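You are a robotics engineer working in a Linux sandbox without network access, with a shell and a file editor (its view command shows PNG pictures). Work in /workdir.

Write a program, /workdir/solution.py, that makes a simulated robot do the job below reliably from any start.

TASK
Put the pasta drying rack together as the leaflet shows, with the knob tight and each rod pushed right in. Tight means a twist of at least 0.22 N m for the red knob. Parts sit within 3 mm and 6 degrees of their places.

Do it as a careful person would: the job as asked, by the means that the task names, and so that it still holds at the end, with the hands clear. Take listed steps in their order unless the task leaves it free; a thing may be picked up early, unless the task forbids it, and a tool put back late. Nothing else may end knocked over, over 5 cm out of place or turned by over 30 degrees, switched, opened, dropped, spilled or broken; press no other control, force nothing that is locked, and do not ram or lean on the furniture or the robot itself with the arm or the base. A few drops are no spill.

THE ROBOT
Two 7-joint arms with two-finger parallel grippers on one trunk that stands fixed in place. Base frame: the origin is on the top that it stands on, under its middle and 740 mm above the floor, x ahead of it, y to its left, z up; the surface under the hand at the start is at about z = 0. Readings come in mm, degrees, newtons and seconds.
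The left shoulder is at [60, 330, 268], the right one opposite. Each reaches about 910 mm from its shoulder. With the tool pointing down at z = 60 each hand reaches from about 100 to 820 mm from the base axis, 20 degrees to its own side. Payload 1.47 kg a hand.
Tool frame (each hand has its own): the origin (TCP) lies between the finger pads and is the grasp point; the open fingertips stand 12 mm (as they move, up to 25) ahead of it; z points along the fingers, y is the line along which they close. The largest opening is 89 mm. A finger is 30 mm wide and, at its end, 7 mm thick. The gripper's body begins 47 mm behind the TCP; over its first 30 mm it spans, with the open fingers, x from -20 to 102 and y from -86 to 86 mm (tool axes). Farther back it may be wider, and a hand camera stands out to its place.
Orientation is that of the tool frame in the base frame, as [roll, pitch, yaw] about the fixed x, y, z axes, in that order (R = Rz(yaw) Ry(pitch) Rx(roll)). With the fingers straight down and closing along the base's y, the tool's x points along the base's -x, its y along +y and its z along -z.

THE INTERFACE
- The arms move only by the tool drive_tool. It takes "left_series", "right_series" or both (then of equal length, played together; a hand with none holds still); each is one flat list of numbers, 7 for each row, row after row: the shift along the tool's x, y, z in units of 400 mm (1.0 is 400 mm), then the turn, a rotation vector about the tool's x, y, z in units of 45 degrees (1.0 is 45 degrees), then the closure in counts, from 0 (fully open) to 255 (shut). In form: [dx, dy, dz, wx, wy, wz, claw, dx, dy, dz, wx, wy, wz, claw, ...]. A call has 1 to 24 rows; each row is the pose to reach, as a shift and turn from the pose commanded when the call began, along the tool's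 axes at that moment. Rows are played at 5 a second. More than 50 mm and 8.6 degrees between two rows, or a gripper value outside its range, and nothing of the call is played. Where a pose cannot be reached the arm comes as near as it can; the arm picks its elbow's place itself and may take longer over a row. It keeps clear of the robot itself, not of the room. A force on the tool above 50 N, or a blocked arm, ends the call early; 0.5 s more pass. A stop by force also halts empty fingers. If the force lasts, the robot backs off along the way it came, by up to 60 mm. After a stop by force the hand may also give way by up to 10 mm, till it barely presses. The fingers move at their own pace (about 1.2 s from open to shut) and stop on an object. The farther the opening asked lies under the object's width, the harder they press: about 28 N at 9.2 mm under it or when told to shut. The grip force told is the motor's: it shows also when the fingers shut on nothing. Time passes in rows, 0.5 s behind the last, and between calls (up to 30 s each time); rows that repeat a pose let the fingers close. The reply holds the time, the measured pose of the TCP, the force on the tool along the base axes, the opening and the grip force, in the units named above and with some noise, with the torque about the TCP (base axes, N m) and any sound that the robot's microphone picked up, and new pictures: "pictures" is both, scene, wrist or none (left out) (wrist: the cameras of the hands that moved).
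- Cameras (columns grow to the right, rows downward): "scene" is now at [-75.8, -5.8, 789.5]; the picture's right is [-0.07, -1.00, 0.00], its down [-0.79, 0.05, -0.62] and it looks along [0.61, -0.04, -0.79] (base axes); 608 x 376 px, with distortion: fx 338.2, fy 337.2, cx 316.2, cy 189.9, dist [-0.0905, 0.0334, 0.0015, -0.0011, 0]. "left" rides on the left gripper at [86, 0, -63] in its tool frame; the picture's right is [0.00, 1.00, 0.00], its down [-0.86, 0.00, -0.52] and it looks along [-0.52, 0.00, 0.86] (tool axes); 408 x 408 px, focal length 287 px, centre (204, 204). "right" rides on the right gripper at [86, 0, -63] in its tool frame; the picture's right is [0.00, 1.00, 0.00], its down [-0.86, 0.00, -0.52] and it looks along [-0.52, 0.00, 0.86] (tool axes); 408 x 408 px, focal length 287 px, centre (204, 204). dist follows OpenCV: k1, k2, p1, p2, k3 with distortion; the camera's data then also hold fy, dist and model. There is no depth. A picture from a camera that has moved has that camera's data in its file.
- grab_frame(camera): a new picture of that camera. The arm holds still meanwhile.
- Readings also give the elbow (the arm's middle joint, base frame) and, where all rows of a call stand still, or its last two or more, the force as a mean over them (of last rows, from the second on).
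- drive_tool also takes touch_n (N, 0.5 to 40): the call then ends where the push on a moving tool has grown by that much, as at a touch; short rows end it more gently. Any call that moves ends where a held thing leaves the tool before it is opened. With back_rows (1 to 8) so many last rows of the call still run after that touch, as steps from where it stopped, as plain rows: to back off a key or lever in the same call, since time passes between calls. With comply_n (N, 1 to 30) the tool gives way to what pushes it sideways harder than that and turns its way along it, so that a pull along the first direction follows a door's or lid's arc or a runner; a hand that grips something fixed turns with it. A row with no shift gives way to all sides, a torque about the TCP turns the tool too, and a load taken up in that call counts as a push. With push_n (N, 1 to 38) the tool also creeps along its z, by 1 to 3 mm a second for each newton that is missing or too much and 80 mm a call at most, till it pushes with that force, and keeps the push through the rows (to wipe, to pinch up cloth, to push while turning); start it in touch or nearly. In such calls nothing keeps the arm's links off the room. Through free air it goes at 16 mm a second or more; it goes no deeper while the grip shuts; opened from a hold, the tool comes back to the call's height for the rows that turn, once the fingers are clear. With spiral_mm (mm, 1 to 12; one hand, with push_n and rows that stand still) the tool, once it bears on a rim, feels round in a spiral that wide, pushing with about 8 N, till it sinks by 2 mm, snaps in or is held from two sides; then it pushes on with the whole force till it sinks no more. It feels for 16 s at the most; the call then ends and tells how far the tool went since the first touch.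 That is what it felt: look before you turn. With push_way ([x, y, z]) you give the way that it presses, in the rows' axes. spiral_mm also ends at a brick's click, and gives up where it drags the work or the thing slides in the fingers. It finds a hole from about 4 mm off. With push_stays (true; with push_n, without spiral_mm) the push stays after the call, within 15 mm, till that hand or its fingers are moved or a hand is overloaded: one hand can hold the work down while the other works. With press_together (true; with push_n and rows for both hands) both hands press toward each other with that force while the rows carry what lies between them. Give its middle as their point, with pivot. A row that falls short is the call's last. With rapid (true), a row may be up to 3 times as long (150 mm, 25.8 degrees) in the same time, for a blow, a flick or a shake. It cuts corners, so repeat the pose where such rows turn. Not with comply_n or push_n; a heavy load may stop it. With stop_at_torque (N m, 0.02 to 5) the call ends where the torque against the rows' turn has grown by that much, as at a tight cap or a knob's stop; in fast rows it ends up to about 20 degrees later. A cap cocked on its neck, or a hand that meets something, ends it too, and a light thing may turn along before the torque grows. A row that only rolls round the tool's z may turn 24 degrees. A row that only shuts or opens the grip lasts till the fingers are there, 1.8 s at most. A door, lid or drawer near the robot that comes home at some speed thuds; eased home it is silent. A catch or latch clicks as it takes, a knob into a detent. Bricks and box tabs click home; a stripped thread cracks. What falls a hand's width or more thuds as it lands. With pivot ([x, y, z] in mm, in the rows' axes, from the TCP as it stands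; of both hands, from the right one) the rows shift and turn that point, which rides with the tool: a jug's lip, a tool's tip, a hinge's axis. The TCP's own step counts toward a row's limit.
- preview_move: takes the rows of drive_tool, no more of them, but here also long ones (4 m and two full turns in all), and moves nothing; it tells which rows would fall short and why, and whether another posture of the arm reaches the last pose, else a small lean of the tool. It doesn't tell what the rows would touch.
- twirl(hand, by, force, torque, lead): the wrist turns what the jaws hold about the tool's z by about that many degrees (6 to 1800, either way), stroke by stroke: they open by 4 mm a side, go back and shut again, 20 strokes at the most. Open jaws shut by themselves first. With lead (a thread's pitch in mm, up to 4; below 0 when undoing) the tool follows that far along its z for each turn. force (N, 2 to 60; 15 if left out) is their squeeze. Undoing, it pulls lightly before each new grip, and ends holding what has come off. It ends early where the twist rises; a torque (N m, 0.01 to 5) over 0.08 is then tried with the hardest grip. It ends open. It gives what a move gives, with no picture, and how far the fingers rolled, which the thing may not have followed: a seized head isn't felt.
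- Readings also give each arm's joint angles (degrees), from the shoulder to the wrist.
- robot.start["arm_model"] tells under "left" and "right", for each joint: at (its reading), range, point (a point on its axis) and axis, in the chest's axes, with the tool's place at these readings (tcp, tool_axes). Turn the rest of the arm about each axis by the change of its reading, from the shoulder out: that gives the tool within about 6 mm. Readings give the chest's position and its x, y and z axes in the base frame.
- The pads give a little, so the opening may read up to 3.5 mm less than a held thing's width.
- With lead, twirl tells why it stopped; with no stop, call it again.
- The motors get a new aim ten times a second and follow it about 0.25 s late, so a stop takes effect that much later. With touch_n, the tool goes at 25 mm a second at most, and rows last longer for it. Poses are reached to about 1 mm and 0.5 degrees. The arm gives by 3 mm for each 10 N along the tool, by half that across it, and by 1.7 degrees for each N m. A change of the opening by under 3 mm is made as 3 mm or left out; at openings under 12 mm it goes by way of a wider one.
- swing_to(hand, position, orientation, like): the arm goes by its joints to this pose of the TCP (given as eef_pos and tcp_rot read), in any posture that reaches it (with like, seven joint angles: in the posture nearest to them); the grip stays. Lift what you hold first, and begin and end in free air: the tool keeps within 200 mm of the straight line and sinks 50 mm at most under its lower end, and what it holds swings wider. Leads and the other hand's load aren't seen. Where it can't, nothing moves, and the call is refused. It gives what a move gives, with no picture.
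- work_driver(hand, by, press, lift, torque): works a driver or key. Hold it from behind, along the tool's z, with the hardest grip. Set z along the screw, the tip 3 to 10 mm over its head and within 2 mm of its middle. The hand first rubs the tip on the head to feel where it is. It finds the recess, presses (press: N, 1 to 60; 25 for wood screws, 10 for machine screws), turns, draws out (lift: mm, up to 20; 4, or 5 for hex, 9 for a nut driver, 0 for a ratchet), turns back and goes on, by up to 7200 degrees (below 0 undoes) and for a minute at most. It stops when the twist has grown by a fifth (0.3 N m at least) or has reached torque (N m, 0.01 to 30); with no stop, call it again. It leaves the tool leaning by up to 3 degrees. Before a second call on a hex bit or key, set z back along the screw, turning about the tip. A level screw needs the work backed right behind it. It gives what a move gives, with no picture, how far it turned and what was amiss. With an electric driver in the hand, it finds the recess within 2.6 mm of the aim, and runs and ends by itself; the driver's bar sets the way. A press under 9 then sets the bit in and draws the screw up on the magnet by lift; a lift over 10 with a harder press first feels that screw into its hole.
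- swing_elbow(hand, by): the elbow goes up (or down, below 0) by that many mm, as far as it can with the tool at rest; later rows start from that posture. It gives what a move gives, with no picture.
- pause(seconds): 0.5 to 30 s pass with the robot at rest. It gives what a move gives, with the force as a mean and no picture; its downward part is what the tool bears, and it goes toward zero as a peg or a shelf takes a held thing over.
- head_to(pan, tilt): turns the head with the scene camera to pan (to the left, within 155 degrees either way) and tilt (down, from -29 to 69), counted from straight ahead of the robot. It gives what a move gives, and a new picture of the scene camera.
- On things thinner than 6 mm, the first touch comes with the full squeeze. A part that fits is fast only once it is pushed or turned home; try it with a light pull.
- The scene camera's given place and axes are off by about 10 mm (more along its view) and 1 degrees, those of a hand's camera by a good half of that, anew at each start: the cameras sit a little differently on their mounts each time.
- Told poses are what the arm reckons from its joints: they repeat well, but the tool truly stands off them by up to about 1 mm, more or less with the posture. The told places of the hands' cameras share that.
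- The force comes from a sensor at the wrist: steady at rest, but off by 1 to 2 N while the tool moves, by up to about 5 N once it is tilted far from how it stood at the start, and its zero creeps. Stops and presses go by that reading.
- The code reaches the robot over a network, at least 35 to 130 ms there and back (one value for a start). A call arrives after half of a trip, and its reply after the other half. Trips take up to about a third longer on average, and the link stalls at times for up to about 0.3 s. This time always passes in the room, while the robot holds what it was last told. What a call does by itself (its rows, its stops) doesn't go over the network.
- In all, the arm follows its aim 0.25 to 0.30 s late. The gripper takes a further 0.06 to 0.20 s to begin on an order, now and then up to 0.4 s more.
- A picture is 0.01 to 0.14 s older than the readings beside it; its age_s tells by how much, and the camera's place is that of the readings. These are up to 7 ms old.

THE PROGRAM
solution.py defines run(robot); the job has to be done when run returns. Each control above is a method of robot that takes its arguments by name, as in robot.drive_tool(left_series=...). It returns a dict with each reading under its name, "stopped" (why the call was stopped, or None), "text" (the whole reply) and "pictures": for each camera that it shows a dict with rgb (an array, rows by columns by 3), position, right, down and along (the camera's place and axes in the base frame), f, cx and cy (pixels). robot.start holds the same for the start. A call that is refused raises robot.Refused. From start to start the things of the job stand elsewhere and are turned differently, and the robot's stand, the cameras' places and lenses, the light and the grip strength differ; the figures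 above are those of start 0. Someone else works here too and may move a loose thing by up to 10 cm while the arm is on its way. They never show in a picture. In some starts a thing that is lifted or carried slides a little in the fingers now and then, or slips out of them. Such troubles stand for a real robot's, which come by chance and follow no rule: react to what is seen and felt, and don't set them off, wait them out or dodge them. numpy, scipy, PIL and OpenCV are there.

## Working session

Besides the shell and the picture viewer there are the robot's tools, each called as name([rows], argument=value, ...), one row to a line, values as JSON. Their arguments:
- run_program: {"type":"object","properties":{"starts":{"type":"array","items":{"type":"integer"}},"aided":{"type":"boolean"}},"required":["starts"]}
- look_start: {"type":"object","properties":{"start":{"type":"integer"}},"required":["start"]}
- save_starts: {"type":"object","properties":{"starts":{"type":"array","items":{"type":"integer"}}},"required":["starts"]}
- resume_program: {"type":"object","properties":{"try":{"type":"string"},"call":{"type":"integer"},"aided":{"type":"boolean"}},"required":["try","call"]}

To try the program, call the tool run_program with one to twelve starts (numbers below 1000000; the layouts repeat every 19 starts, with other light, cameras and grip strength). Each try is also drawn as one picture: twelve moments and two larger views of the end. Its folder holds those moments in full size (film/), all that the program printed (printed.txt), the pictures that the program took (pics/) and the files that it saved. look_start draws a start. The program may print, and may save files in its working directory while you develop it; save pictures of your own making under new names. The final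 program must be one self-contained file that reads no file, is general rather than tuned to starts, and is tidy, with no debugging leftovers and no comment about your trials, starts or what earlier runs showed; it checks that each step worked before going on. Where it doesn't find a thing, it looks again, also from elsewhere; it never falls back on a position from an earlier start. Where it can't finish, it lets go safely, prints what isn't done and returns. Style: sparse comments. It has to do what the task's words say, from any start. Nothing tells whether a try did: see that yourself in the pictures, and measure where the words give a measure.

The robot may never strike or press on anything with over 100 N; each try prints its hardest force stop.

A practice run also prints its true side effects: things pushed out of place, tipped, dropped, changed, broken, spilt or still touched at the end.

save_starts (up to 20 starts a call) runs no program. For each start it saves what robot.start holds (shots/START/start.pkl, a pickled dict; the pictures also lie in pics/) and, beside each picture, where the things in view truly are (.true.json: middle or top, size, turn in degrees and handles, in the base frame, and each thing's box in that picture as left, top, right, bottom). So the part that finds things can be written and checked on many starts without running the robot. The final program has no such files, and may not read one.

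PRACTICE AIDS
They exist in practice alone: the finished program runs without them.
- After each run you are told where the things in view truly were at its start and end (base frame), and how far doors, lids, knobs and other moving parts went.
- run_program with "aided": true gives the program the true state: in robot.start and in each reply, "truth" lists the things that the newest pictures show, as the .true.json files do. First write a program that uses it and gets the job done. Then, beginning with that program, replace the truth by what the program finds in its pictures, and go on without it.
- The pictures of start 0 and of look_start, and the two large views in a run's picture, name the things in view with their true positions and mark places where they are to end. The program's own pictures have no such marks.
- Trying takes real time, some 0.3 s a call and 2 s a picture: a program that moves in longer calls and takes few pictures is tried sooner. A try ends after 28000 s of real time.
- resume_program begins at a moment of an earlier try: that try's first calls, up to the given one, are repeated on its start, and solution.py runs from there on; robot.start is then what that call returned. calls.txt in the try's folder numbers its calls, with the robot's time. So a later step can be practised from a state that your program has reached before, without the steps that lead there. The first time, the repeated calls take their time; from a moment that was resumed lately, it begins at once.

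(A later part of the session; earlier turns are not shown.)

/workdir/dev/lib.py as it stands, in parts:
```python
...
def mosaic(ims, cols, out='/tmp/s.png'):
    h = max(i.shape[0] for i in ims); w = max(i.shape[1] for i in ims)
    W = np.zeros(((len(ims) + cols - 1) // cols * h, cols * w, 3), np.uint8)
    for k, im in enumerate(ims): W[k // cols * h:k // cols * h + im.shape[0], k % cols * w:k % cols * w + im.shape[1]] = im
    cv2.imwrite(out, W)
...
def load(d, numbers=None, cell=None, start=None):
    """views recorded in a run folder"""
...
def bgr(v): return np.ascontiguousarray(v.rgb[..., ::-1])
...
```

```bash
cd /workdir; cut -c1-230 runs/034_start9/notes.txt
```

```text
[0 v0] == 0 finding the parts t=0 real=0 cpu=0
[1 v1] leaflet 0.81 [301.45 -33.54   0.03]
[25 v11] calibration [np.float64(0.74), np.float64(0.82), np.float64(0.69), np.float64(0.76), np.float64(0.72), np.float64(0.65)]
[29 v13] slots [np.float64(0.34), np.float64(0.75), np.float64(0.75), np.float64(0.73), np.float64(0.73), np.float64(0.75), np.float64(0.73), np.float64(0.71), np.float64(0.77), np.float64(0.42)]
[29 v13] arched foot 0.85
[29 v13] post 0.76
[29 v13] pale hub 0.76
[29 v13] dark hub 0.79
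[29 v13] collar 0.71
[29 v13] washer 0.87
[29 v13] knob 0.81
[31 v14] leaflet close 0.79 [ 17.63 -13.02  -0.33   0.06  -0.    -0.99]
[31 v14] == 1 placing the notched foot t=71 real=110 cpu=28
[31 v14] site [480.18  35.3 ] 45.0 0.20557117311062828
[34 v15] take notched foot: left cost 3.7 w44 tilt 0 seen 0.84 [-0.7   0.37 -0.36 -0.27 -0.03  0.02]
[39 v16]  width 44.1 in hand 0.72 0.67 [-0.06 -0.03  0.    0.16  0.19  0.06]
[41 v17]  width 44.1 in hand 0.73 0.68 [-0.19 -0.13 -0.16  0.28 -0.41  0.08]
[43 v17]  put down [-0.6   0.32 -0.82  0.04  0.07  0.01]
[46 v18]  foot 0.80 [479.81  35.42  -0.57]
[46 v18] == 2 fitting the arched foot t=98 real=148 cpu=34
[49 v19] take arched foot: right cost 3.9 w44 tilt 1 seen 0.86 [ 0.23  0.23 -0.15  0.11 -0.39  0.12]
[54 v20]  width 44.1 in hand 0.73 0.68 [-0.03 -0.39 -0.14  0.55 -0.06  0.13]
[59 v20]  watch (250, 240, 70, 0) blur 0.27
[61 v22]  width 44.1 in hand 0.71 0.67 [ 0.1   0.   -0.22 -0.01  0.15 -0.13]
[61 v22]    0.80/144: notc 0.80 arch 0.72 [ 0.49 -1.24 -0.18  0.01  0.01  0.05] [ 0.11  0.01 -0.05 -0.   -0.03 -0.03]
[64 v24]    0.75/108: notc 0.75 arch 0.77 [ 0.18  0.06  0.02 -0.01  0.01  0.01] [-0.07  0.08  0.2  -0.12 -0.03  0.16]
[68 v24]  down True [ 0.66  0.56  0.6  -0.4  -0.31  0.24] [ 0.7  0.3 -0.3]
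[72 v26]    0.76/167: notc 0.76 arch 0.84 [ 0.17  0.16 -0.09 -0.   -0.    0.11] [ 0.31  0.45  0.08 -0.02  0.09  0.26]
[72 v26]  off [-0.3  -0.11  0.17 -0.06 -0.08  0.15]
[72 v26] == 3 fitting the post t=137 real=208 cpu=40
[75 v27] take post: right cost 2.2 w15.2 tilt 35 seen 0.72 [ 0.47  1.36 -0.04  0.27  0.15  0.01]
[80 v28]  width 16.1 in hand 0.61 0.56 [ 0.37 -1.46  0.94 -0.3   0.14  0.73]
[86 v28]  watch (250, 320, 12, 180) blur 0.49
[88 v30]  width 16.1 in hand 0.63 0.60 [-1.15  0.79  0.45 -0.04 -0.2  -0.4 ]
[88 v30]    0.84/223: notc 0.85 arch 0.83 post 0.67 [ 0.37 -0.22 -0.32  0.04 -0.1  -0.03] [-0.29  0.05 -0.51  0.06 -0.07  0.  ]
[91 v32]    0.79/224: notc 0.75 arch 0.81 post 0.64 [ 0.04  0.39  0.05 -0.01 -0.    0.  ] [-0.86  0.52 -0.   -0.14 -0.11 -0.06]
[98 v32]  down False [ 0.39  0.5  -0.98  0.01 -0.17 -0.34] [-1.2  0.3  1.9]
[102 v34]    0.83/254: notc 0.84 arch 0.83 post 0.60 [ 0.02  0.06 -0.01 -0.02  0.02  0.04] [-0.85  1.13 -0.14  0.3   0.29  2.58]
[102 v34]  off [ -0.15  -1.37  -0.12  -0.35  -0.3  -87.45]
[102 v34] == 4 fitting the pale hub t=181 real=287 cpu=50
[105 v35] take pale hub: right cost 3.5 w34 tilt 0 seen 0.80 [-0.31  0.39  0.25  0.05  0.25 -0.51]
[110 v36]  width 33.6 in hand 0.74 0.69 [-0.1   0.71  0.07  0.03  0.16 -0.97]
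[115 v36]  watch (180, 240, 70, 180) blur 0.24
[117 v38]  width 33.6 in hand 0.69 0.65 [ 0.24  0.31  0.2  -0.18 -0.19  0.48]
[117 v38]    0.73/447: notc 0.85 arch 0.75 post 0.69 pale 0.69 [ 0.98 -0.77  0.4  -0.43 -0.45 -0.97] [-0.19  0.11 -0.27 -0.03  0.05  0.51]
[120 v40]    0.69/424: notc 0.84 arch 0.79 post 0.62 pale 0.70 [ 0.16 -0.05 -0.13  0.01 -0.03 -0.21] [ 0.01  0.12 -0.02 -0.08  0.07 -0.66]
[129 v40]  down False [ 0.8   0.39 10.58  0.12 -0.35  0.29] [-0.4  0.3 -0.6]
[133 v42]    0.71/298: notc 0.85 arch 0.79 post 0.62 pale 0.68 [-0.4   0.12  0.37 -0.    0.07 -0.95] [ 0.05  0.18  0.7   0.13  0.04 -0.78]
[133 v42]  off [-0.15 -0.21  0.33 -0.12 -0.07  0.17]
[133 v42] == 5 fitting the collar t=235 real=365 cpu=58
[138 v43] take collar: right cost 4.7 w34 tilt 10 seen 0.80 [-0.59 -0.44  0.08  0.89 -0.23  3.13]
[143 v44]  width 33.6 in hand 0.84 0.79 [ 0.1  -0.45  0.59  1.38 -0.64 -1.39]
[149 v44]  watch (250, 340, 70, 0) blur 0.23
[151 v46]  width 33.6 in hand 0.65 0.60 [ 0.63 -0.11 -0.11  0.28  0.96  0.28]
[151 v46]    0.72/505: notc 0.82 arch 0.80 post 0.64 pale 0.71 coll 0.65 [ 0.11 -0.33 -0.16 -0.06  0.02  0.74] [-0.12  0.   -0.01  0.07 -0.14  0.02]
[154 v48]    0.72/479: notc 0.83 arch 0.80 post 0.64 pale 0.71 coll 0.72 [-0.16  0.24 -0.11 -0.04  0.02 -0.12] [-0.05 -0.07 -0.    0.57  0.14 -0.63]
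[162 v48]  down False [ 0.24 -0.11  0.23  0.02  0.01  0.32] [ 0.   0.  -0.3]
[166 v50]    0.74/508: notc 0.87 arch 0.80 post 0.62 pale 0.74 coll 0.73 [ 0.19 -0.4   0.37  0.06  0.04  0.47] [ 0.66 -0.4   0.12  0.84 -0.62 -0.16]
[166 v50]  off [-0.22 -0.09 -0.11 -1.02 -0.05  0.39]
[166 v50] == 6 fitting the dark hub t=281 real=438 cpu=63
[170 v51] take dark hub: right cost 2.9 w34 tilt 0 seen 0.82 [ 0.12  0.15  0.13  0.05 -0.01  0.19]
[175 v52]  width 33.9 in hand 0.69 0.65 [-0.34  0.04 -0.12  0.02  0.11 -0.73]
[182 v52]  watch (180, 220, 85, 0) blur 0.24
[184 v54]  width 33.9 in hand 0.72 0.67 [ 0.47 -0.04 -0.25 -0.1  -0.06  0.48]
[184 v54]    0.73/452: notc 0.78 arch 0.75 post 0.71 pale 0.77 coll 0.67 dark 0.73 [-0.16 -0.51 -0.31 -0.69  0.67 -0.75] [-0.4   0.09 -0.06 -0.02 -0.05  0.08]
[187 v56]    0.74/415: notc 0.81 arch 0.72 post 0.76 pale 0.77 coll 0.68 dark 0.72 [ 0.26  0.19 -0.18 -0.05  0.15  0.24] [-0.05 -0.07 -0.05  0.14  0.04  0.07]
[191 v56]  down False [ 0.54  0.52  1.22 -0.19 -0.11 -0.16] [-0.3  0.   2.6]
[195 v58]    0.76/318: notc 0.83 arch 0.79 post 0.68 pale 0.77 coll 0.55 dark 0.74 [-0.32 -0.21  0.33  0.01 -0.05 -0.13] [ 0.14  0.39  0.87  0.03 -0.08  0.09]
[195 v58]  off [  0.29  -0.58   0.47  -0.11   0.01 -89.23]
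[195 v58] == 7 fitting the washer t=327 real=507 cpu=72
[199 v59] take washer: right cost 4.0 w34 tilt 0 seen 0.86 [-0.31 -0.47  0.05  0.31 -0.35 -0.01]
[204 v60]  width 32.5 in hand 0.65 0.60 [-0.83  0.06  0.98  0.32 -0.95  0.01]
[209 v60]  watch (180, 220, 85, 0) blur 0.24
[211 v62]  width 32.5 in hand 0.73 0.69 [ 0.68  0.13 -0.65 -0.1   0.02 -0.01]
[211 v62]    0.73/572: notc 0.82 arch 0.73 post 0.48 pale 0.77 dark 0.74 coll 0.57 wash 0.76 [ 0.46  0.19  0.14 -0.03  0.06  0.03] [ 0.38 -0.07 -0.27  0.14  0.11  0.  ]
[214 v64]    0.74/543: notc 0.85 arch 0.78 post 0.60 pale 0.73 dark 0.73 coll 0.45 wash 0.77 [-0.33  0.07 -0.02  0.08 -0.06 -0.  ] [ 0.   -0.   -0.1  -0.17 -0.05 -0.01]
[218 v64]  down False [-0.4  -0.65  2.65  0.05 -0.11 -0.16] [ 0.3  0.3 -0.5]
[222 v66]    0.74/503: notc 0.86 arch 0.74 post 0.54 pale 0.75 dark 0.76 coll 0.45 wash 0.73 [-0.08 -0.23 -0.06 -0.05 -0.   -0.05] [-0.45 -0.07  0.26 -0.23 -0.01 -0.  ]
[222 v66]  off [  0.31   0.18   0.32  -0.     0.19 -89.97]
[222 v66] == 8 fitting the knob t=363 real=574 cpu=78
[226 v67] take knob: right cost 3.0 w34 tilt 1 seen 0.65 [0.05 0.57 0.17 0.59 0.   0.28]
[231 v68]  width 33.6 in hand 0.61 0.58 [-0.34 -0.26 -0.18  0.3  -2.21  0.49]
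[236 v68]  watch (180, 220, 85, 0) blur 0.20
[238 v70]  width 33.6 in hand 0.60 0.55 [ 0.12  0.05 -0.18  0.22 -0.55  0.9 ]
[238 v70]    0.72/543: notc 0.82 arch 0.73 post 0.56 pale 0.69 dark 0.76 coll 0.49 wash 0.69 knob 0.59 [0.25 0.07 0.09 0.13 0.01 0.28] [-0.25  0.14 -0.01 -0.14 -0.17  0.77]
[241 v72]    0.72/549: notc 0.85 arch 0.73 post 0.64 pale 0.71 dark 0.76 coll 0.51 wash 0.63 knob 0.58 [0.06 0.07 0.01 0.01 0.06 0.01] [ 0.49 -0.26 -0.07  0.41  0.99  0.4 ]
[244 v72]  down True [ 0.18  0.46  7.79 -0.25  0.24 -0.19] [ 0.1  0.3 -0.1]
[248 v74]    0.70/493: notc 0.81 arch 0.75 post 0.49 pale 0.68 dark 0.74 coll 0.49 wash 0.58 knob 0.57 [-0.1   0.5  -0.11 -0.03 -0.04  0.16] [-0.02 -0.13 -0.61  0.93  0.47  1.75]
[248 v74]  off [  -0.23   -0.29    7.21    1.13   -0.64 -118.42]
[248 v74] == 9 tightening the knob t=400 real=628 cpu=84
[254 v75]  team [-0. -0. -1.] aide [-0.56 -0.82 -0.08] 55
[255 v76]    0.69/488: notc 0.76 arch 0.73 post 0.74 pale 0.60 dark 0.70 coll 0.64 wash 0.35 knob 0.71 [-0.34 -0.16  0.32 -0.57 -0.52 -3.08]
[257 v76]  hold None 71.8 [-1.3 -0.6  2. ]
[259 v78]    0.67/311: notc 0.60 arch 0.27 post 0.81 pale 0.60 dark 0.71 coll 0.00 wash 0.38 knob 0.66 [ 0.31 -0.55  0.07 -0.07  0.01 -0.99]
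[262 v78]  twirl  900.0 -2.3 50.0 [ 0.   0.5 -0.9]
[263 v78]  twirl  900.0 -4.3 50.0 [ 0.2  0.4 -1.2]
[264 v78]    ! twirl stopped: the twist at the wrist rose to the torque asked for
[264 v78]  twirl the twist at the wrist rose to the torque asked for 395.0 -5.3 49.3 [-0.1  0.4 -0.9]
[268 v80]    0.65/308: notc 0.68 arch 0.48 post 0.81 pale 0.62 dark 0.69 coll 0.00 wash 0.37 knob 0.46 [-0.16 -0.19 -0.23 -0.06 -0.04 -0.16]
[268 v80]  knob [-0.06  0.02 -0.07 -0.26 -0.21  0.05]
[270 v80] == 10 putting in rod 1 t=600 real=1177 cpu=89
[274 v81] take rod 1: left cost 1.4 w10 tilt 0 seen 0.83 [-0.62  0.8  -0.11  0.18  0.    0.11]
[279 v82]  width 9.4 in hand 0.79 0.76 [ 0.02  0.45 -0.19 -0.4  -0.17  0.21]
[283 v82]  watch (250, 120, 70, 0) blur 0.30
[285 v84]  width 9.4 in hand 0.74 0.69 [-0.12 -0.01  0.33 -0.03 -0.16  0.14]
[285 v84]    0.71/604: notc 0.81 arch 0.77 post 0.75 pale 0.73 dark 0.61 coll 0.47 wash 0.72 knob 0.58 rod  0.74 [-0.67  1.1   0.08 -0.53  0.04  0.49] [-0.03 -0.05 -0.27  0.03  0.03  0.01]
[287 v84]  team [-0.36 -0.36 -0.86] aide [ 0.18  0.68 -0.71] -105
[288 v85]    0.68/754: notc 0.74 arch 0.74 post 0.72 pale 0.71 dark 0.64 coll 0.54 wash 0.74 knob 0.55 [ 0.41 -1.72 -0.6   0.15 -0.04  0.15]
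[290 v85]  hold None 33.9 [-0.3  0.6 -1. ]
[292 v87]  width 9.4 in hand 0.76 0.71 [ 0.16  0.07  0.47  0.    0.35 -0.1 ]
[292 v87]    0.68/894: notc 0.82 arch 0.77 post 0.75 pale 0.70 dark 0.62 coll 0.61 wash 0.66 knob 0.51 rod  0.75 [-0.19  1.17  0.48 -0.11  0.09 -0.08] [-0.13 -0.09 -0.38  0.1  -0.06  0.05]
[295 v89]  width 9.4 in hand 0.74 0.69 [-0.06  0.23  0.54 -0.17 -0.08 -0.02]
[295 v89]    0.68/919: notc 0.82 arch 0.77 post 0.75 pale 0.70 dark 0.64 coll 0.61 wash 0.68 knob 0.49 rod  0.73 [-0.19 -0.12 -0.03  0.08 -0.04 -0.16] [ 0.18 -0.14 -0.53  0.14  0.23  0.  ]
[298 v89]  in True [ 0.09  0.05 -0.07] [-0.2 -0.5  0.3]
[302 v91]    0.68/566: notc 0.81 arch 0.80 post 0.79 pale 0.68 dark 0.65 coll 0.62 wash 0.56 knob 0.33 rod  0.69 [ 0.39 -0.74 -0.19  0.02 -0.19 -2.04] [-0.39 -0.24 -1.06 -0.12 -0.04  0.01]
[304 v91]  sits [ 3.49  1.    1.13 -0.51  2.17  0.04]
[304 v91] == 11 putting in rod 2 t=653 real=1327 cpu=98
[307 v92] take rod 2: left cost 3.0 w10 tilt 20 seen 0.86 [-0.75  0.33 -0.16  0.19  0.    0.1 ]
[312 v93]  width 9.4 in hand 0.81 0.77 [ 0.82  0.15  0.63 -0.12  0.97 -0.09]
[316 v93]  watch (180, 80, 85, 0) blur 0.23
[318 v95]  width 9.4 in hand 0.72 0.65 [-0.04 -0.3   0.8   0.14 -1.62  0.45]
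[318 v95]    0.69/528: notc 0.83 arch 0.63 post 0.73 pale 0.64 dark 0.73 coll 0.50 wash 0.74 knob 0.63 rod  0.70 [ 0.42  1.14 -0.41 -0.06  0.17  1.84] [-0.1   0.41  0.11 -0.34  0.11 -0.22]
[321 v95]  team [-0.35 -0.81 -0.48] aide [-0.1   0.41 -0.91] -76
[322 v96]    0.67/740: notc 0.73 arch 0.66 post 0.66 pale 0.65 dark 0.73 coll 0.49 wash 0.74 knob 0.59 [ 0.41 -1.35 -0.33  0.09  0.07  0.97]
[324 v96]  hold None 33.9 [-0.4  0.1 -1. ]
[326 v98]  width 9.4 in hand 0.69 0.70 [ 0.08 -0.23  0.62  0.17 -0.34  0.15]
[326 v98]    0.66/879: notc 0.80 arch 0.64 post 0.64 pale 0.66 dark 0.70 coll 0.49 wash 0.72 knob 0.51 rod  0.73 [-0.35  1.07  0.43 -0.08 -0.02 -0.37] [-0.05  0.27 -0.2  -0.23  0.19 -0.15]
[329 v100]    0.67/877: notc 0.81 arch 0.66 post 0.63 pale 0.68 dark 0.70 coll 0.49 wash 0.74 knob 0.50 rod  0.69 [ 0.15 -0.17 -0.17  0.04 -0.06  0.32] [ 0.11  0.04 -0.59 -0.02  0.13 -0.03]
[331 v100]   dab [-1.15  1.45  0.09] [-0.9 -0.2  1.4]
[335 v100]  in True [ 0.61  0.16 -2.18] [-1.6 -0.4  0.9]
[339 v102]    0.67/593: notc 0.76 arch 0.64 post 0.69 pale 0.77 dark 0.67 coll 0.58 wash 0.65 knob 0.42 rod  0.72 [-2.01  1.34  0.49  0.05  0.13 -1.27] [-0.53 -1.16 -0.15 -0.41 -0.38 -0.78]
[341 v102]  sits [ 2.33 -0.17  3.6   0.17  1.33 -0.17]
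[341 v102] == 12 pushing rods 1 and 2 right in t=711 real=1494 cpu=109
[350 v104]    0.72/129: notc 0.80 arch 0.67 post 0.00 pale 0.00 dark 0.00 coll 0.00 wash 0.00 knob 0.00 rod  0.68 rod  0.00 [-0.91 -0.05 -0.18  0.07 -0.15 -0.06] [-0.48 -0.27  0.74  0.   -0.12 -0.03] [-2.21  3.1  -0.34  0.61  0.34
[353 v104]  pressed True span 359.8 ['1.2', '-0.0'] dict_values([np.int64(3), np.int64(0)]) [array([-0.2,  0.4,  0.2]), array([ 0.6, -0.2, -1.2])]
[357 v104] == 13 putting in rod 3 t=741 real=1529 cpu=110
[361 v105] take rod 3: left cost 3.4 w10 tilt 20 seen 0.83 [-1.06  0.08 -0.02 -0.04  0.   -0.12]
[366 v106]  width 9.4 in hand 0.82 0.76 [-0.1   0.23  0.21 -0.3   0.07  0.2 ]
[369 v106] REFUSED swing_to it found no way there; nothing moved
[374 v106]  watch (180, 100, 12, 180) blur 0.25
[376 v108]  width 10.1 in hand 0.61 0.56 [-0.12  0.16  1.11 -0.16  0.08  0.  ]
[376 v108]    0.49/286: notc 0.76 arch 0.75 post 0.28 pale 0.59 dark 0.29 coll 0.00 wash 0.42 knob 0.21 rod  0.65 [ 1.11  0.55 -0.25 -0.22 -0.19 -0.48] [-0.23  0.23  0.27 -0.21 -0.12 -0.1 ]
[379 v108]  team [ 0.34 -0.81 -0.47] aide [-0.18  0.68 -0.71] -75
[380 v109]    0.64/529: notc 0.76 arch 0.69 post 0.41 pale 0.69 dark 0.75 coll 0.45 wash 0.57 knob 0.37 [ 0.2  -0.48 -0.02  0.04  0.31  0.8 ]
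[382 v109]  hold None 33.6 [-1.   0.7 -0.7]
[384 v111]  width 9.4 in hand 0.58 0.54 [ 0.21 -0.15 -0.21  0.13  0.04  0.08]
[384 v111]    0.65/532: notc 0.78 arch 0.75 post 0.35 pale 0.70 dark 0.71 coll 0.57 wash 0.60 knob 0.32 rod  0.63 [ 0.75 -0.06 -0.23  0.06 -0.    0.63] [-0.16  0.08  0.2  -0.07 -0.08 -0.04]
[387 v113]    0.68/574: notc 0.80 arch 0.77 post 0.65 pale 0.72 dark 0.73 coll 0.54 wash 0.61 knob 0.37 rod  0.67 [-0.12 -0.01  0.14  0.1   0.04 -0.9 ] [ 0.19 -0.04 -0.46  0.02  0.06 -0.04]
[391 v113]   dab [ 2.11  1.36 -0.7 ] [-0.9  0.1  1.1]
[396 v113]   dab [0.17 0.85 0.86] [-1.2 -0.2  0.7]
[400 v113]  in True [-1.08 -1.94 -0.27] [-2.3 -0.6  2.4]
[404 v115]    0.67/460: notc 0.78 arch 0.73 post 0.67 pale 0.69 dark 0.70 coll 0.55 wash 0.57 knob 0.39 rod  0.69 [-0.09  0.28 -0.12  0.1  -0.21  0.5 ] [-0.1   0.71  0.33 -0.67  0.64 -0.38]
[406 v115]  sits [ 2.12 -0.22  0.45  0.27  1.08  0.03]
[406 v115] == 14 putting in rod 4 t=823 real=1767 cpu=123
[411 v116] take rod 4: left cost 1.5 w10 tilt 0 seen 0.84 [-1.03  0.02 -0.04  0.4  -0.03  0.09]
[416 v117]  width 9.4 in hand 0.79 0.74 [-0.41 -0.16 -0.72  0.12 -0.7   0.13]
[419 v117]  watch (250, 120, 85, 0) blur 0.32
[421 v119]  width 9.4 in hand 0.74 0.70 [ 0.1   0.12  1.27 -0.09  0.61  0.02]
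[421 v119]    0.65/514: notc 0.77 arch 0.70 post 0.65 pale 0.58 dark 0.67 coll 0.46 wash 0.58 knob 0.59 rod  0.76 [-0.96  1.06  0.44 -0.23  0.02 -0.16] [ 0.02  0.06 -0.48 -0.03  0.01 -0.01]
[423 v119]  team [ 0.01  0.   -1.  ] aide [-0.18  0.68 -0.71] -74
[424 v120]    0.64/697: notc 0.61 arch 0.66 post 0.64 pale 0.67 dark 0.68 coll 0.51 wash 0.67 knob 0.53 [ 1.   -1.27 -0.18 -0.12  0.1   0.24]
[426 v120]  hold None 33.6 [-0.6  0.4 -0.5]
[428 v122]  width 9.4 in hand 0.76 0.71 [ 0.05  0.23  0.69 -0.18  0.01 -0.03]
[428 v122]    0.66/780: notc 0.78 arch 0.70 post 0.65 pale 0.68 dark 0.67 coll 0.51 wash 0.64 knob 0.50 rod  0.77 [-0.66  0.76 -0.04  0.14 -0.07  0.1 ] [-0.03 -0.09 -0.64  0.09 -0.01 -0.  ]
[431 v124]  width 9.4 in hand 0.76 0.72 [-0.25  0.05  0.73 -0.02 -0.02 -0.02]
[431 v124]    0.66/805: notc 0.79 arch 0.71 post 0.66 pale 0.67 dark 0.67 coll 0.50 wash 0.63 knob 0.48 rod  0.78 [-0.13  0.05  0.05 -0.01 -0.02 -0.48] [ 0.06 -0.03 -0.72  0.04  0.01 -0.01]
[434 v126]  width 9.4 in hand 0.78 0.73 [-0.06  0.01  0.74 -0.   -0.04  0.05]
[434 v126]    0.66/811: notc 0.77 arch 0.71 post 0.66 pale 0.68 dark 0.67 coll 0.51 wash 0.64 knob 0.50 rod  0.78 [ 0.06 -0.1  -0.15  0.02  0.02  0.21] [-0.03 -0.01 -0.66  0.04  0.01 -0.01]
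[438 v126]  in True [ 0.52  0.02 -0.07] [0.8 1.4 0.3]
[442 v128]    0.69/522: notc 0.79 arch 0.70 post 0.76 pale 0.72 dark 0.68 coll 0.63 wash 0.56 knob 0.40 rod  0.76 [-0.03 -0.91 -0.16  0.09 -0.01  0.05] [-0.14 -0.59 -0.94  0.06 -0.07 -0.51]
[444 v128]  sits [ 3.03 -1.31  0.15  1.27  1.92 -0.02]
[444 v128] == 15 pushing rods 3 and 4 right in t=883 real=1921 cpu=138
[451 v130]    0.76/139: notc 0.77 arch 0.76 post 0.00 pale 0.00 dark 0.00 coll 0.00 wash 0.00 knob 0.00 rod  0.00 rod  0.65 [ 0.18  0.26  0.59  0.02  0.13 -0.73] [-0.67  1.1   0.57  0.07  0.2   1.16] [ 1.11  0.9   0.38  0.73 -0.49
[454 v130]  pressed True span 359.7 ['0.0', '-0.4'] dict_values([np.int64(0), np.int64(3)]) [array([1.9, 1.4, 0.6]), array([-1.3, -0.7, -1.4])]
[458 v130] == 16 putting in rod 5 t=910 real=1953 cpu=139
[461 v131] take rod 5: left cost 1.3 w10 tilt 0 seen 0.81 [-1.46 -0.02 -0.08  0.36 -0.02 -0.05]
[466 v132]  width 9.4 in hand 0.79 0.77 [ 0.3   0.26 -0.05 -0.22  0.39 -0.01]
[470 v132]  watch (180, 60, 70, 0) blur 0.28
[472 v134]  width 9.4 in hand 0.71 0.66 [-0.32 -0.21 -0.28  0.13 -0.95  0.2 ]
[472 v134]    0.63/437: notc 0.71 arch 0.75 post 0.15 pale 0.66 dark 0.63 coll 0.50 wash 0.72 knob 0.37 rod  0.71 [-0.9  -0.74  0.13  0.11 -0.22 -1.22] [-0.27  0.32  0.65 -0.22  0.19 -0.09]
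[476 v134]  team [-0.   -0.01 -1.  ] aide [-0.5   0.5  -0.71] -45
[477 v135]    0.62/571: notc 0.00 arch 0.00 post 0.00 pale 0.70 dark 0.67 coll 0.57 wash 0.67 knob 0.41 [ 0.81  0.29 -0.64 -0.15 -0.04 -0.27]
[480 v135]  hold None 33.6 [-0.9  0.5 -0.5]
[482 v137]  width 9.4 in hand 0.70 0.65 [-0.13  0.11  0.16 -0.1  -0.19  0.03]
[482 v137]    0.62/729: notc 0.73 arch 0.77 post 0.00 pale 0.69 dark 0.62 coll 0.64 wash 0.64 knob 0.33 rod  0.72 [0.06 0.34 0.46 0.05 0.17 0.45] [-0.02  0.05 -0.05 -0.02  0.11 -0.04]
[485 v139]    0.62/716: notc 0.77 arch 0.76 post 0.53 pale 0.69 dark 0.62 coll 0.63 wash 0.65 knob 0.33 rod  0.72 [-0.1  -0.22  0.12  0.04  0.02  0.34] [ 0.33 -0.05 -0.18  0.06  0.1  -0.01]
[488 v139]  in True [ 0.73 -0.48  0.12] [-0.2  1.3  0.1]
[492 v141]    0.63/552: notc 0.78 arch 0.69 post 0.54 pale 0.70 dark 0.61 coll 0.51 wash 0.60 knob 0.42 rod  0.82 [ 0.42 -0.93  0.06  0.11  0.14  1.13] [ 0.05 -1.27 -0.55  0.19 -0.02 -0.33]
[494 v141]  sits [ 2.89 -0.67 -0.5   0.64  1.89 -0.11]
[494 v141] == 17 putting in rod 6 t=970 real=2108 cpu=152
[498 v142] take rod 6: left cost 4.7 w10 tilt 0 seen 0.84 [-1.44 -0.1  -0.1   0.44 -0.02  0.08]
[503 v143]  width 9.4 in hand 0.77 0.72 [ 0.02 -0.   -0.02 -0.06 -0.09  0.26]
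[509 v143]  watch (180, 140, 12, 180) blur 0.20
[511 v145]  width 9.4 in hand 0.77 0.72 [ 0.24 -0.01  0.31  0.03  0.12 -0.04]
[511 v145]    0.70/364: notc 0.81 arch 0.66 post 0.68 pale 0.66 dark 0.78 coll 0.29 wash 0.31 knob 0.59 rod  0.77 [ 0.61  1.11  0.47 -0.12 -0.1   0.54] [ 0.01  0.19  0.13 -0.16 -0.06 -0.04]
[513 v145]  team [ 0.86 -0.03 -0.51] aide [-0.5   0.5  -0.71] -45
[514 v146]    0.66/474: notc 0.63 arch 0.69 post 0.00 pale 0.72 dark 0.73 coll 0.43 wash 0.58 knob 0.54 [-0.28 -0.6  -0.31 -0.04  0.01 -0.09]
[518 v146]  hold None 33.6 [-1.3 -0.2 -0.6]
[520 v148]  width 9.4 in hand 0.77 0.73 [-0.02 -0.13 -0.06  0.13  0.03  0.02]
[520 v148]    0.66/661: notc 0.81 arch 0.67 post 0.69 pale 0.74 dark 0.65 coll 0.55 wash 0.53 knob 0.50 rod  0.78 [ 0.18  0.66  0.51  0.04  0.06 -0.01] [ 0.21  0.23 -0.02 -0.17  0.02 -0.07]
[523 v150]    0.67/641: notc 0.83 arch 0.66 post 0.72 pale 0.75 dark 0.66 coll 0.53 wash 0.53 knob 0.52 rod  0.78 [-0.12  0.47 -0.34 -0.02 -0.09  0.98] [ 0.08 -0.2  -0.33  0.18  0.    0.11]
[525 v150]   dab [-0.09  2.48 -0.5 ] [ 0.5  1.6 -0.9]
[530 v150]   dab [-0.53  0.59  1.98] [ 0.3 -0.3  0.1]
[533 v150]   dab [ 0.62  3.31 -0.32] [-0.5  0.5  0.3]
[539 v150]  in True [-1.72 -0.83 -1.1 ] [ 0.4 -0.3  0. ]
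[543 v152]    0.65/522: notc 0.81 arch 0.58 post 0.59 pale 0.71 dark 0.67 coll 0.60 wash 0.49 knob 0.50 rod  0.69 [-1.03  2.56  0.12 -0.44 -0.23 -0.04] [-2.01  0.88  0.13 -0.56  0.05 -1.72]
[545 v152]  sits [ 2.98 -3.27  1.5   2.83  1.96 -0.19]
[545 v152] == 18 pushing rods 5 and 6 right in t=1056 real=2344 cpu=168
[553 v154]    0.76/350: notc 0.79 arch 0.76 post 0.69 pale 0.34 dark 0.00 coll 0.00 wash 0.00 knob 0.00 rod  0.00 rod  0.36 [ 0.2  -3.59 -0.11  0.59  0.18 -1.26] [-0.62 -2.89  1.74  0.51  0.31  0.35] [ 1.79 -3.33 -0.5   0.86 -0.07
[556 v154]  pressed True span 360.0 ['0.0', '1.5'] dict_values([np.int64(0), np.int64(0)]) [array([1. , 1.7, 0.3]), array([-0.3, -1.2, -1.4])]
[560 v154] == 19 putting in rod 7 t=1083 real=2376 cpu=169
[563 v155] take rod 7: left cost 1.7 w10 tilt 0 seen 0.87 [-2.19 -0.58 -0.05  0.36 -0.02  0.14]
[568 v156]  width 9.4 in hand 0.79 0.77 [ 0.26  0.39  0.1  -0.33 -0.18  0.03]
[574 v156]  watch (180, 100, 12, 180) blur 0.25
[576 v158]  width 9.4 in hand 0.79 0.73 [-0.36  0.07  1.58 -0.04  0.34 -0.02]
[576 v158]    0.73/381: notc 0.79 arch 0.77 post 0.77 pale 0.46 dark 0.72 coll 0.30 wash 0.36 knob 0.66 rod  0.80 [ 0.49  0.08 -0.09 -0.05  0.08 -1.58] [ 0.08  0.05 -0.3  -0.03 -0.14  0.01]
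[579 v158]  team [-0.   -0.5  -0.86] aide [-0.11  0.41 -0.91] -75
[580 v159]    0.69/473: notc 0.77 arch 0.73 post 0.48 pale 0.66 dark 0.75 coll 0.00 wash 0.65 knob 0.62 [ 0.08  0.19 -0.54 -0.21 -0.02  0.17]
[583 v159]  hold None 33.6 [-0.6  0.1 -0.9]
[585 v161]  width 9.4 in hand 0.79 0.75 [-0.01 -0.32 -0.2   0.26 -0.17  0.13]
[585 v161]    0.69/689: notc 0.77 arch 0.76 post 0.63 pale 0.68 dark 0.72 coll 0.33 wash 0.68 knob 0.53 rod  0.79 [-0.34  0.2   0.13  0.06  0.05  0.58] [ 0.18  0.04 -0.5  -0.04 -0.21  0.03]
[588 v163]  width 9.4 in hand 0.77 0.72 [-0.32  0.08  0.67 -0.04  0.21 -0.09]
[588 v163]    0.69/703: notc 0.81 arch 0.77 post 0.56 pale 0.68 dark 0.72 coll 0.31 wash 0.66 knob 0.51 rod  0.74 [ 0.78  0.15  0.02  0.01 -0.03 -0.31] [ 0.62 -0.03 -0.81  0.05  0.03  0.01]
[592 v163]  in True [0.25 0.32 0.25] [-1.3 -0.1  0.4]
[596 v165]    0.68/650: notc 0.78 arch 0.76 post 0.62 pale 0.69 dark 0.72 coll 0.35 wash 0.64 knob 0.44 rod  0.81 [ 0.98 -1.   -0.02  0.17  0.17  0.7 ] [ 0.17 -0.61 -0.52 -0.05 -0.26  0.11]
[598 v165]  sits [ 3.04  0.28  1.1  -0.28  2.44  0.29]
[598 v165] == 20 putting in rod 8 t=1155 real=2549 cpu=183
[602 v166] take rod 8: left cost 1.7 w10 tilt 0 seen 0.81 [-1.46  0.18  0.02  0.01  0.01  0.19]
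[607 v167]  width 9.4 in hand 0.81 0.74 [ 0.1  -0.34  0.25  0.22  0.09  0.41]
[614 v167]  watch (180, 100, 85, 0) blur 0.25
[616 v169]  width 9.4 in hand 0.67 0.61 [-0.67 -0.05  1.65 -0.02 -0.48  0.16]
[616 v169]    0.71/541: notc 0.82 arch 0.63 post 0.80 pale 0.65 dark 0.70 coll 0.68 wash 0.60 knob 0.64 rod  0.68 [-2.33  1.43 -0.31 -0.26 -0.26  1.12] [ 0.18  0.09 -1.1  -0.08 -0.04 -0.03]
[619 v169]  team [-0.   -0.5  -0.86] aide [ 0.1   0.41 -0.91] -105
[620 v170]    0.67/584: notc 0.80 arch 0.32 post 0.68 pale 0.66 dark 0.73 coll 0.66 wash 0.67 knob 0.57 [ 0.9  -0.5   0.11 -0.03  0.14  0.32]
[623 v170]  hold None 33.9 [-0.8 -0.2 -1.6]
[625 v172]  width 9.4 in hand 0.65 0.60 [ 0.49  0.18  0.23 -0.12  0.6  -0.18]
[625 v172]    0.67/841: notc 0.81 arch 0.57 post 0.79 pale 0.69 dark 0.68 coll 0.66 wash 0.65 knob 0.44 rod  0.71 [-0.85  0.41  0.04  0.02 -0.16 -0.78] [-0.34  0.   -0.33 -0.   -0.44  0.03]
[628 v174]  width 9.4 in hand 0.67 0.62 [-0.18 -0.13  0.64  0.1  -0.07  0.02]
[628 v174]    0.68/867: notc 0.83 arch 0.62 post 0.77 pale 0.69 dark 0.70 coll 0.66 wash 0.65 knob 0.47 rod  0.72 [-0.2   0.49  0.14  0.05 -0.14 -0.39] [ 0.23  0.2  -0.78 -0.18  0.15 -0.13]
[631 v176]  width 9.4 in hand 0.69 0.64 [-0.28 -0.24  0.9   0.14 -0.32  0.21]
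[631 v176]    0.68/853: notc 0.82 arch 0.63 post 0.75 pale 0.69 dark 0.69 coll 0.66 wash 0.64 knob 0.44 rod  0.74 [ 0.06 -0.38 -0.16  0.02  0.07 -0.37] [ 0.04  0.2  -0.57 -0.16  0.16 -0.13]
[634 v176]  in True [-0.65  0.29 -0.83] [ 0.6  0.5 -0.5]
[638 v178]    0.67/663: notc 0.81 arch 0.65 post 0.74 pale 0.68 dark 0.69 coll 0.00 wash 0.63 knob 0.38 rod  0.82 [-0.75 -0.37  0.09  0.02 -0.08  0.61] [ 0.04  0.62 -0.9   0.02  0.25  0.01]
[640 v178]  sits [3.36 0.05 1.   0.11 2.4  0.  ]
[640 v178] == 21 pushing rods 7 and 8 right in t=1224 real=2722 cpu=200
[650 v180]    0.70/276: notc 0.76 arch 0.66 post 0.71 pale 0.61 dark 0.00 coll 0.00 wash 0.00 knob 0.00 rod  0.11 rod  0.58 [ 1.14 -0.89  0.09  0.04  0.23 -0.31] [ 2.06 -0.2   1.22  0.44  0.81 -0.88] [ 1.49 -1.23 -0.25  0.13  0.3 
[650 v180] MISHAP Failed('the rod 7 is not where it should be') | None | check_rods < press_home < build
[650 v180] == 20 putting in rod 7 t=1238 real=2736 cpu=201
[658 v182]    0.69/795: notc 0.75 arch 0.75 post 0.80 pale 0.72 dark 0.55 coll 0.53 wash 0.55 knob 0.51 [ 0.87  0.41  0.35 -0.04  0.08  0.66]
[658 v182] rod 7 on the rack 0.74 [-1.47  0.74 -0.94 -0.33 -0.05 -0.61]
[658 v182]  sits [ 3.21 -0.76  1.42  0.61  2.05  0.34]
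[658 v182] == 21 pushing rods 7 and 8 right in t=1252 real=2750 cpu=203
[664 v184]    0.72/284: notc 0.76 arch 0.67 post 0.77 pale 0.60 dark 0.00 coll 0.00 wash 0.00 knob 0.00 rod  0.76 rod  0.78 [-1.43  0.32 -0.18  0.11 -0.3  -0.59] [-0.04 -1.36  0.25  0.07 -0.33 -1.25] [ 0.4   0.04 -0.31  0.41 -0.55
[667 v184]  pressed True span 359.0 ['2.2', '0.3'] dict_values([np.int64(2), np.int64(3)]) [array([ 0.9, -0.1,  0.5]), array([-1.9,  0.3, -1.8])]
[671 v184] == 22 the last check t=1279 real=2780 cpu=204
[676 v186]    0.68/962: notc 0.76 arch 0.75 post 0.72 pale 0.68 dark 0.69 coll 0.56 wash 0.62 knob 0.50 [ 0.91 -0.46  0.31 -0.07  0.23  0.73]
[676 v186]    0.68/960: notc 0.77 arch 0.75 post 0.68 pale 0.68 dark 0.70 coll 0.56 wash 0.63 knob 0.50 rod  0.63 rod  0.72 rod  0.73 rod  0.78 rod  0.79 rod  0.84 rod  0.73 rod  0.76 [-0.04 -0.33  0.01  0.02  0.03 -0.22] [-1.35 -
[676 v186]  final [0.72 0.91 1.44 0.34 1.39 1.53 0.59 1.15]
```

```bash
cd /workdir; grep -n "MISHAP\|REFUSED\| ! \|dab\|==\|on the rack\|final\|pressed\|leaflet\|find \|touched" runs/034_start13/notes.txt | cut -c1-210; echo; sed -n '/== 4/,$p' runs/034_start11/notes.txt | cut -c1-220 | head -8
```

```text
1:[0 v0] == 0 finding the parts t=0 real=0 cpu=0
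2:[1 v1] leaflet 0.92 [ 306.19 -187.55    0.16]
12:[31 v14] leaflet close 0.79 [-1.65  5.99 -0.5   0.01  0.01 -0.55]
13:[31 v14] == 1 placing the notched foot t=73 real=108 cpu=29
20:[47 v18] == 2 fitting the arched foot t=101 real=145 cpu=34
30:[75 v26] == 3 fitting the post t=136 real=201 cpu=38
40:[107 v34] == 4 fitting the pale hub t=185 real=290 cpu=48
51:[137 v42] == 5 fitting the collar t=237 real=362 cpu=54
62:[171 v50] == 6 fitting the dark hub t=291 real=447 cpu=62
65:[189 v52] REFUSED swing_to it found no way there; nothing moved
66:[190 v52] REFUSED swing_to it found no way there; nothing moved
75:[203 v58] == 7 fitting the washer t=345 real=528 cpu=71
76:[204 v58] MISHAP Failed('the right arm finds no way') | None | follow < take < lower_on < fit_part < build
77:[204 v58] == 7 fitting the washer t=347 real=537 cpu=79
88:[240 v68] == 8 fitting the knob t=413 real=646 cpu=88
90:[247 v69] MISHAP Failed('the knob is not where it should be') | None | check_hold < take < lower_on < fit_part < build
91:[247 v69] == 8 fitting the knob t=426 real=660 cpu=89
93:[257 v73] find knob at [ 754.41 -135.46    0.  ] 0.84 [ 702.24 -108.17    9.6 ] [-0.   -0.01  1.  ]
103:[286 v81] == 9 tightening the knob t=490 real=749 cpu=100
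110:[306 v85]    ! twirl stopped: the twist at the wrist rose to the torque asked for
114:[312 v87] == 10 putting in rod 1 t=695 real=1284 cpu=107
130:[353 v98] == 11 putting in rod 2 t=762 real=1448 cpu=117
146:[387 v109] == 12 pushing rods 1 and 2 right in t=826 real=1590 cpu=130
148:[397 v111]  pressed True span 358.4 ['-0.0', '-0.0'] dict_values([np.int64(0), np.int64(0)]) [array([-0.3,  1.2,  0.6]), array([ 0. , -1. , -0.2])]
149:[401 v111] == 13 putting in rod 3 t=854 real=1625 cpu=131
164:[445 v122] == 14 putting in rod 4 t=921 real=1789 cpu=144
167:[455 v124] REFUSED swing_to it found no way there; nothing moved
168:[456 v124] REFUSED swing_to it found no way there; nothing moved
169:[457 v124] REFUSED swing_to it found no way there; nothing moved
170:[458 v124] REFUSED swing_to it found no way there; nothing moved
183:[486 v133] == 15 pushing rods 3 and 4 right in t=986 real=1941 cpu=159
185:[493 v135] MISHAP Failed('the rod 2 is not where it should be') | None | check_rods < press_home < build
186:[493 v135] == 14 putting in rod 3 t=994 real=1951 cpu=160
188:[503 v137] rod 2 on the rack 0.80 [-1.26  1.68 -0.42 -0.11 -0.06 -1.26]
190:[503 v137] == 15 pushing rods 3 and 4 right in t=1013 real=1971 cpu=162
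192:[513 v139]  pressed True span 359.7 ['1.3', '1.0'] dict_values([np.int64(2), np.int64(5)]) [array([0.3, 0.6, 0.3]), array([-1.1,  0.2, -0.7])]
193:[517 v139] == 16 putting in rod 5 t=1041 real=2005 cpu=164
206:[548 v148]   dab [ 2.64 -2.61 -0.75] [ 0.6  0.  -0.2]
207:[552 v148]   dab [ 0.57 -0.83  1.35] [-0.2  0.5  0.5]
208:[557 v148]   dab [ 4.46 -3.2  -0.45] [ 0.6 -0.1 -1.3]
209:[560 v148]   dab [-0.24 -3.7   0.45] [-0.4  0.5  0.5]
210:[563 v148]   dab [ 5.08 -2.7   0.29] [ 0.1 -0.4  0.4]
211:[566 v148]   dab [ 2.11 -3.61 -0.95] [-0.4  1.5  1.1]
212:[573 v148]   dab [ 2.58 -1.9  -2.61] [-0.8  1.1  0.4]
213:[575 v148] MISHAP Failed('a rod does not go in') | None | insert < fit_rod < build
214:[575 v148] == 16 putting in rod 5 t=1139 real=2278 cpu=179
229:[609 v159] == 17 putting in rod 6 t=1200 real=2427 cpu=197
245:[657 v170] == 18 pushing rods 5 and 6 right in t=1278 real=2598 cpu=210
247:[667 v172]  pressed True span 358.3 ['0.7', '-0.0'] dict_values([np.int64(3), np.int64(0)]) [array([0.1, 0.6, 0.2]), array([ 0.3, -0.3, -0.2])]
248:[671 v172] == 19 putting in rod 7 t=1302 real=2625 cpu=211
263:[709 v183] == 20 putting in rod 8 t=1367 real=2758 cpu=225
279:[756 v194] == 21 pushing rods 7 and 8 right in t=1444 real=2926 cpu=240
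281:[766 v196]  pressed True span 359.5 ['-0.0', '0.4'] dict_values([np.int64(0), np.int64(3)]) [array([1. , 0.4, 0.9]), array([-0.6, -0.6, -0.4])]
282:[770 v196] == 22 the last check t=1468 real=2951 cpu=241
285:[776 v198] MISHAP Failed('the rod 1 is not where it should be') | None | check_rods < inspect < build
286:[776 v198] == 20 putting in rod 1 t=1479 real=2962 cpu=242
288:[780 v200] rod 1 on the rack 0.71 [-0.73  0.36 -0.64  0.15  0.08  1.63]
290:[780 v200] == 21 pushing rods 1 and 2 right in t=1482 real=2968 cpu=244
292:[790 v202]  pressed True span 357.5 ['0.0', '-0.6'] dict_values([np.int64(0), np.int64(0)]) [array([0.4, 1.4, 1.2]), array([-0.5, -1.2, -0.1])]
293:[794 v202] == 22 the last check t=1512 real=3007 cpu=245
296:[799 v204]  final [0.57 0.08 3.41 0.89 1.04 0.85 0.27 0.03]
297:[799 v204] MISHAP Failed('a rod stands proud') | None | inspect < build
298:[799 v204] == 21 pushing rods 3 and 4 right in t=1520 real=3018 cpu=247
301:[814 v208]  pressed True span 360.1 ['0.8', '-0.0'] dict_values([np.int64(2), np.int64(0)]) [array([ 1.5, -0.2,  0.3]), array([-1.5, -0.1, -0.1])]
302:[818 v208] == 22 the last check t=1558 real=3068 cpu=249
305:[824 v210]  final [-1.53 -1.99 -5.32  1.4   0.84  1.18  0.68  1.97]

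[108 v34] == 4 fitting the pale hub t=193 real=291 cpu=45
[113 v35] take pale hub: right cost 6.2 w34 tilt 16 seen 0.79 [ 0.08  0.34  0.29 -0.04 -0.15  0.93]
[117 v35]    ! drive_tool stopped in row 5 (right hand): the held thing left the tool; the commanded pose is now the measured one
[117 v35] MISHAP Failed('the pale hub is not where it should be') | stopped in row 5 (right hand): the held thing left the tool; the commanded pose is now the measured one | check_hold < act < play < drive < slide < take
[117 v35] == 4 fitting the pale hub t=209 real=307 cpu=47
[123 v37]    0.76/637: notc 0.83 arch 0.81 post 0.70 [ 1.09  0.47  0.69  0.25 -0.27 -0.97]
[127 v39] find pale hub at [ 553.37 -341.11    0.  ] 0.75 [ 554.6  -347.82    6.92] [ 0.   -0.19  0.98]
[130 v40] take pale hub: right cost 6.0 w34 tilt 11 seen 0.74 [-0.18  0.4   0.81  0.45 -0.2   1.63]
```

```bash
cd /workdir; sed -n 193,228p runs/034_start13/notes.txt | cut -c1-230; cd dev; python3 - <<'E'
from lib import *
c, vs = load('/workdir/runs/034_start13', [141, 142, 146, 147, 148, 149])
for v in vs: print(v.number, v.hand, [(t['name'][:6], np.round(t['centre'],1)) for t in v.rec['state']['truth'] if t['centre'][2] > 100 and t['name'] in ('drying rod', 'dark hub')])
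mosaic([cv2.resize(bgr(v), None, fx=1.25, fy=1.25, interpolation=cv2.INTER_CUBIC) for v in vs], 3)
E
```

```text
[517 v139] == 16 putting in rod 5 t=1041 real=2005 cpu=164
[522 v140] take rod 4: left cost 2.0 w10 tilt 1 seen 0.79 [ 0.83 -0.07 -0.03  0.2   0.16 -0.17]
[527 v141]  width 9.5 in hand 0.59 0.62 [ 0.37  0.22  4.14 -0.14  3.89 -0.53]
[530 v141]  watch (180, 140, 12, 180) blur 0.24
[532 v143]  width 9.5 in hand 0.68 0.61 [-0.37 -0.17 -3.36  0.02 -4.06  0.35]
[532 v143]    0.79/369: notc 0.79 arch 0.82 post 0.70 pale 0.12 dark 0.87 coll 0.00 wash 0.00 knob 0.81 rod  0.66 [ 0.26 -0.04  0.1   0.06  0.03 -0.44] [-0.11 -0.05 -0.29 -0.01 -0.    0.01]
[536 v143]  team [-0.31 -0.4  -0.86] aide [ 0.21  0.37 -0.91] -120
[537 v144]    0.75/507: notc 0.79 arch 0.81 post 0.65 pale 0.65 dark 0.82 coll 0.00 wash 0.73 knob 0.67 [-1.06 -0.05 -0.18 -0.02  0.    1.25]
[540 v144]  hold None 33.5 [-0.4  0.4 -0.7]
[542 v146]  width 9.5 in hand 0.70 0.66 [ 0.3  -0.22 -0.25  0.16  0.08 -0.04]
[542 v146]    0.74/736: notc 0.81 arch 0.82 post 0.70 pale 0.61 dark 0.78 coll 0.00 wash 0.76 knob 0.58 rod  0.72 [ 0.84  0.2  -0.   -0.01  0.06  0.12] [-0.21 -0.06 -0.26  0.   -0.16  0.04]
[545 v148]  width 9.5 in hand 0.71 0.66 [ 0.4   0.21  0.83 -0.14  0.16 -0.08]
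[545 v148]    0.74/731: notc 0.81 arch 0.82 post 0.72 pale 0.62 dark 0.76 coll 0.00 wash 0.74 knob 0.60 rod  0.72 [-0.05 -0.08  0.22 -0.03 -0.03 -0.85] [-0.06 -0.06 -0.26  0.04 -0.02  0.02]
[548 v148]   dab [ 2.64 -2.61 -0.75] [ 0.6  0.  -0.2]
[552 v148]   dab [ 0.57 -0.83  1.35] [-0.2  0.5  0.5]
[557 v148]   dab [ 4.46 -3.2  -0.45] [ 0.6 -0.1 -1.3]
[560 v148]   dab [-0.24 -3.7   0.45] [-0.4  0.5  0.5]
[563 v148]   dab [ 5.08 -2.7   0.29] [ 0.1 -0.4  0.4]
[566 v148]   dab [ 2.11 -3.61 -0.95] [-0.4  1.5  1.1]
[573 v148]   dab [ 2.58 -1.9  -2.61] [-0.8  1.1  0.4]
[575 v148] MISHAP Failed('a rod does not go in') | None | insert < fit_rod < build
[575 v148] == 16 putting in rod 5 t=1139 real=2278 cpu=179
[582 v150]    0.76/1045: notc 0.82 arch 0.79 post 0.79 pale 0.72 dark 0.80 coll 0.70 wash 0.73 knob 0.60 [ 1.01 -0.39 -0.05  0.05  0.01 -1.01]
[586 v150]  watch (180, 40, 30, 180) blur 0.23
[588 v152]  width 9.5 in hand 0.65 0.61 [-0.55  0.27  1.27 -0.28  0.46 -0.05]
[588 v152]    0.75/499: notc 0.82 arch 0.80 post 0.72 pale 0.60 dark 0.77 coll 0.00 wash 0.42 knob 0.60 rod  0.65 [-0.88 -0.55  0.19  0.   -0.16  1.37] [ 0.04  0.11 -0.5  -0.13  0.09 -0.05]
[591 v152]  team [-0.36 -0.35 -0.87] aide [ 0.36  0.61 -0.71] -121
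[592 v153]    0.72/600: notc 0.82 arch 0.69 post 0.60 pale 0.73 dark 0.81 coll 0.49 wash 0.74 knob 0.54 [ 0.2  -0.44 -0.72 -0.02  0.09 -0.37]
[594 v153]  hold None 33.5 [-0.3  0.2 -0.6]
[596 v155]  width 9.5 in hand 0.67 0.61 [ 0.06 -0.51  0.2   0.42 -0.06  0.11]
[596 v155]    0.73/820: notc 0.83 arch 0.80 post 0.64 pale 0.73 dark 0.74 coll 0.57 wash 0.67 knob 0.61 rod  0.69 [ 0.16  0.67  0.23 -0.08  0.01  1.04] [-0.08 -0.05 -0.64  0.03 -0.08  0.06]
[599 v157]  width 9.5 in hand 0.69 0.65 [ 0.14 -0.12  0.37  0.1   0.02  0.  ]
[599 v157]    0.74/820: notc 0.83 arch 0.81 post 0.71 pale 0.72 dark 0.74 coll 0.56 wash 0.65 knob 0.60 rod  0.69 [ 0.07  0.21 -0.13 -0.04 -0.   -0.01] [-0.03  0.08 -0.67 -0.08  0.01  0.03]
[603 v157]  in True [-0.06 -0.15 -0.29] [-0.1  0.5  0.4]
[607 v159]    0.71/681: notc 0.81 arch 0.78 post 0.59 pale 0.73 dark 0.70 coll 0.59 wash 0.72 knob 0.54 rod  0.59 [ 1.19 -0.91 -0.12  0.25  0.18 -0.36] [-0.97 -0.62 -0.75  0.04 -0.02  1.12]
[609 v159]  sits [ 3.27  1.89  1.52 -1.56  2.25 -0.06]
141 left [('drying', array([509.,  90., 172.])), ('drying', array([422.,   0., 172.])), ('drying', array([601.,   3., 172.])), ('drying', array([411., 103., 232.])), ('dark h', array([511.,   1., 234.])), ('drying', array([513., -89., 172.]))]
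142 right [('drying', array([509.,  90., 172.])), ('drying', array([422.,   0., 172.])), ('drying', array([601.,   3., 172.])), ('drying', array([411., 103., 232.])), ('dark h', array([511.,   1., 234.])), ('drying', array([513., -89., 172.]))]
146 left [('drying', array([509.,  90., 172.])), ('drying', array([422.,  -1., 172.])), ('drying', array([601.,   3., 171.])), ('drying', array([427.,  82., 229.])), ('dark h', array([511.,   1., 234.])), ('drying', array([513., -89., 172.]))]
147 right [('drying', array([509.,  90., 172.])), ('drying', array([422.,  -1., 172.])), ('drying', array([601.,   3., 171.])), ('drying', array([427.,  83., 229.])), ('dark h', array([511.,   1., 234.])), ('drying', array([513., -89., 172.]))]
148 right [('drying', array([509.,  89., 172.])), ('drying', array([422.,  -1., 172.])), ('drying', array([601.,   2., 172.])), ('drying', array([412.,  98., 226.])), ('dark h', array([512.,   0., 234.])), ('drying', array([513., -90., 172.]))]
149 right [('drying', array([509.,  89., 172.])), ('drying', array([422.,  -1., 172.])), ('drying', array([601.,   2., 172.])), ('drying', array([412.,  98., 226.])), ('dark h', array([512.,   0., 234.])), ('drying', array([513., -90., 172.]))]
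```

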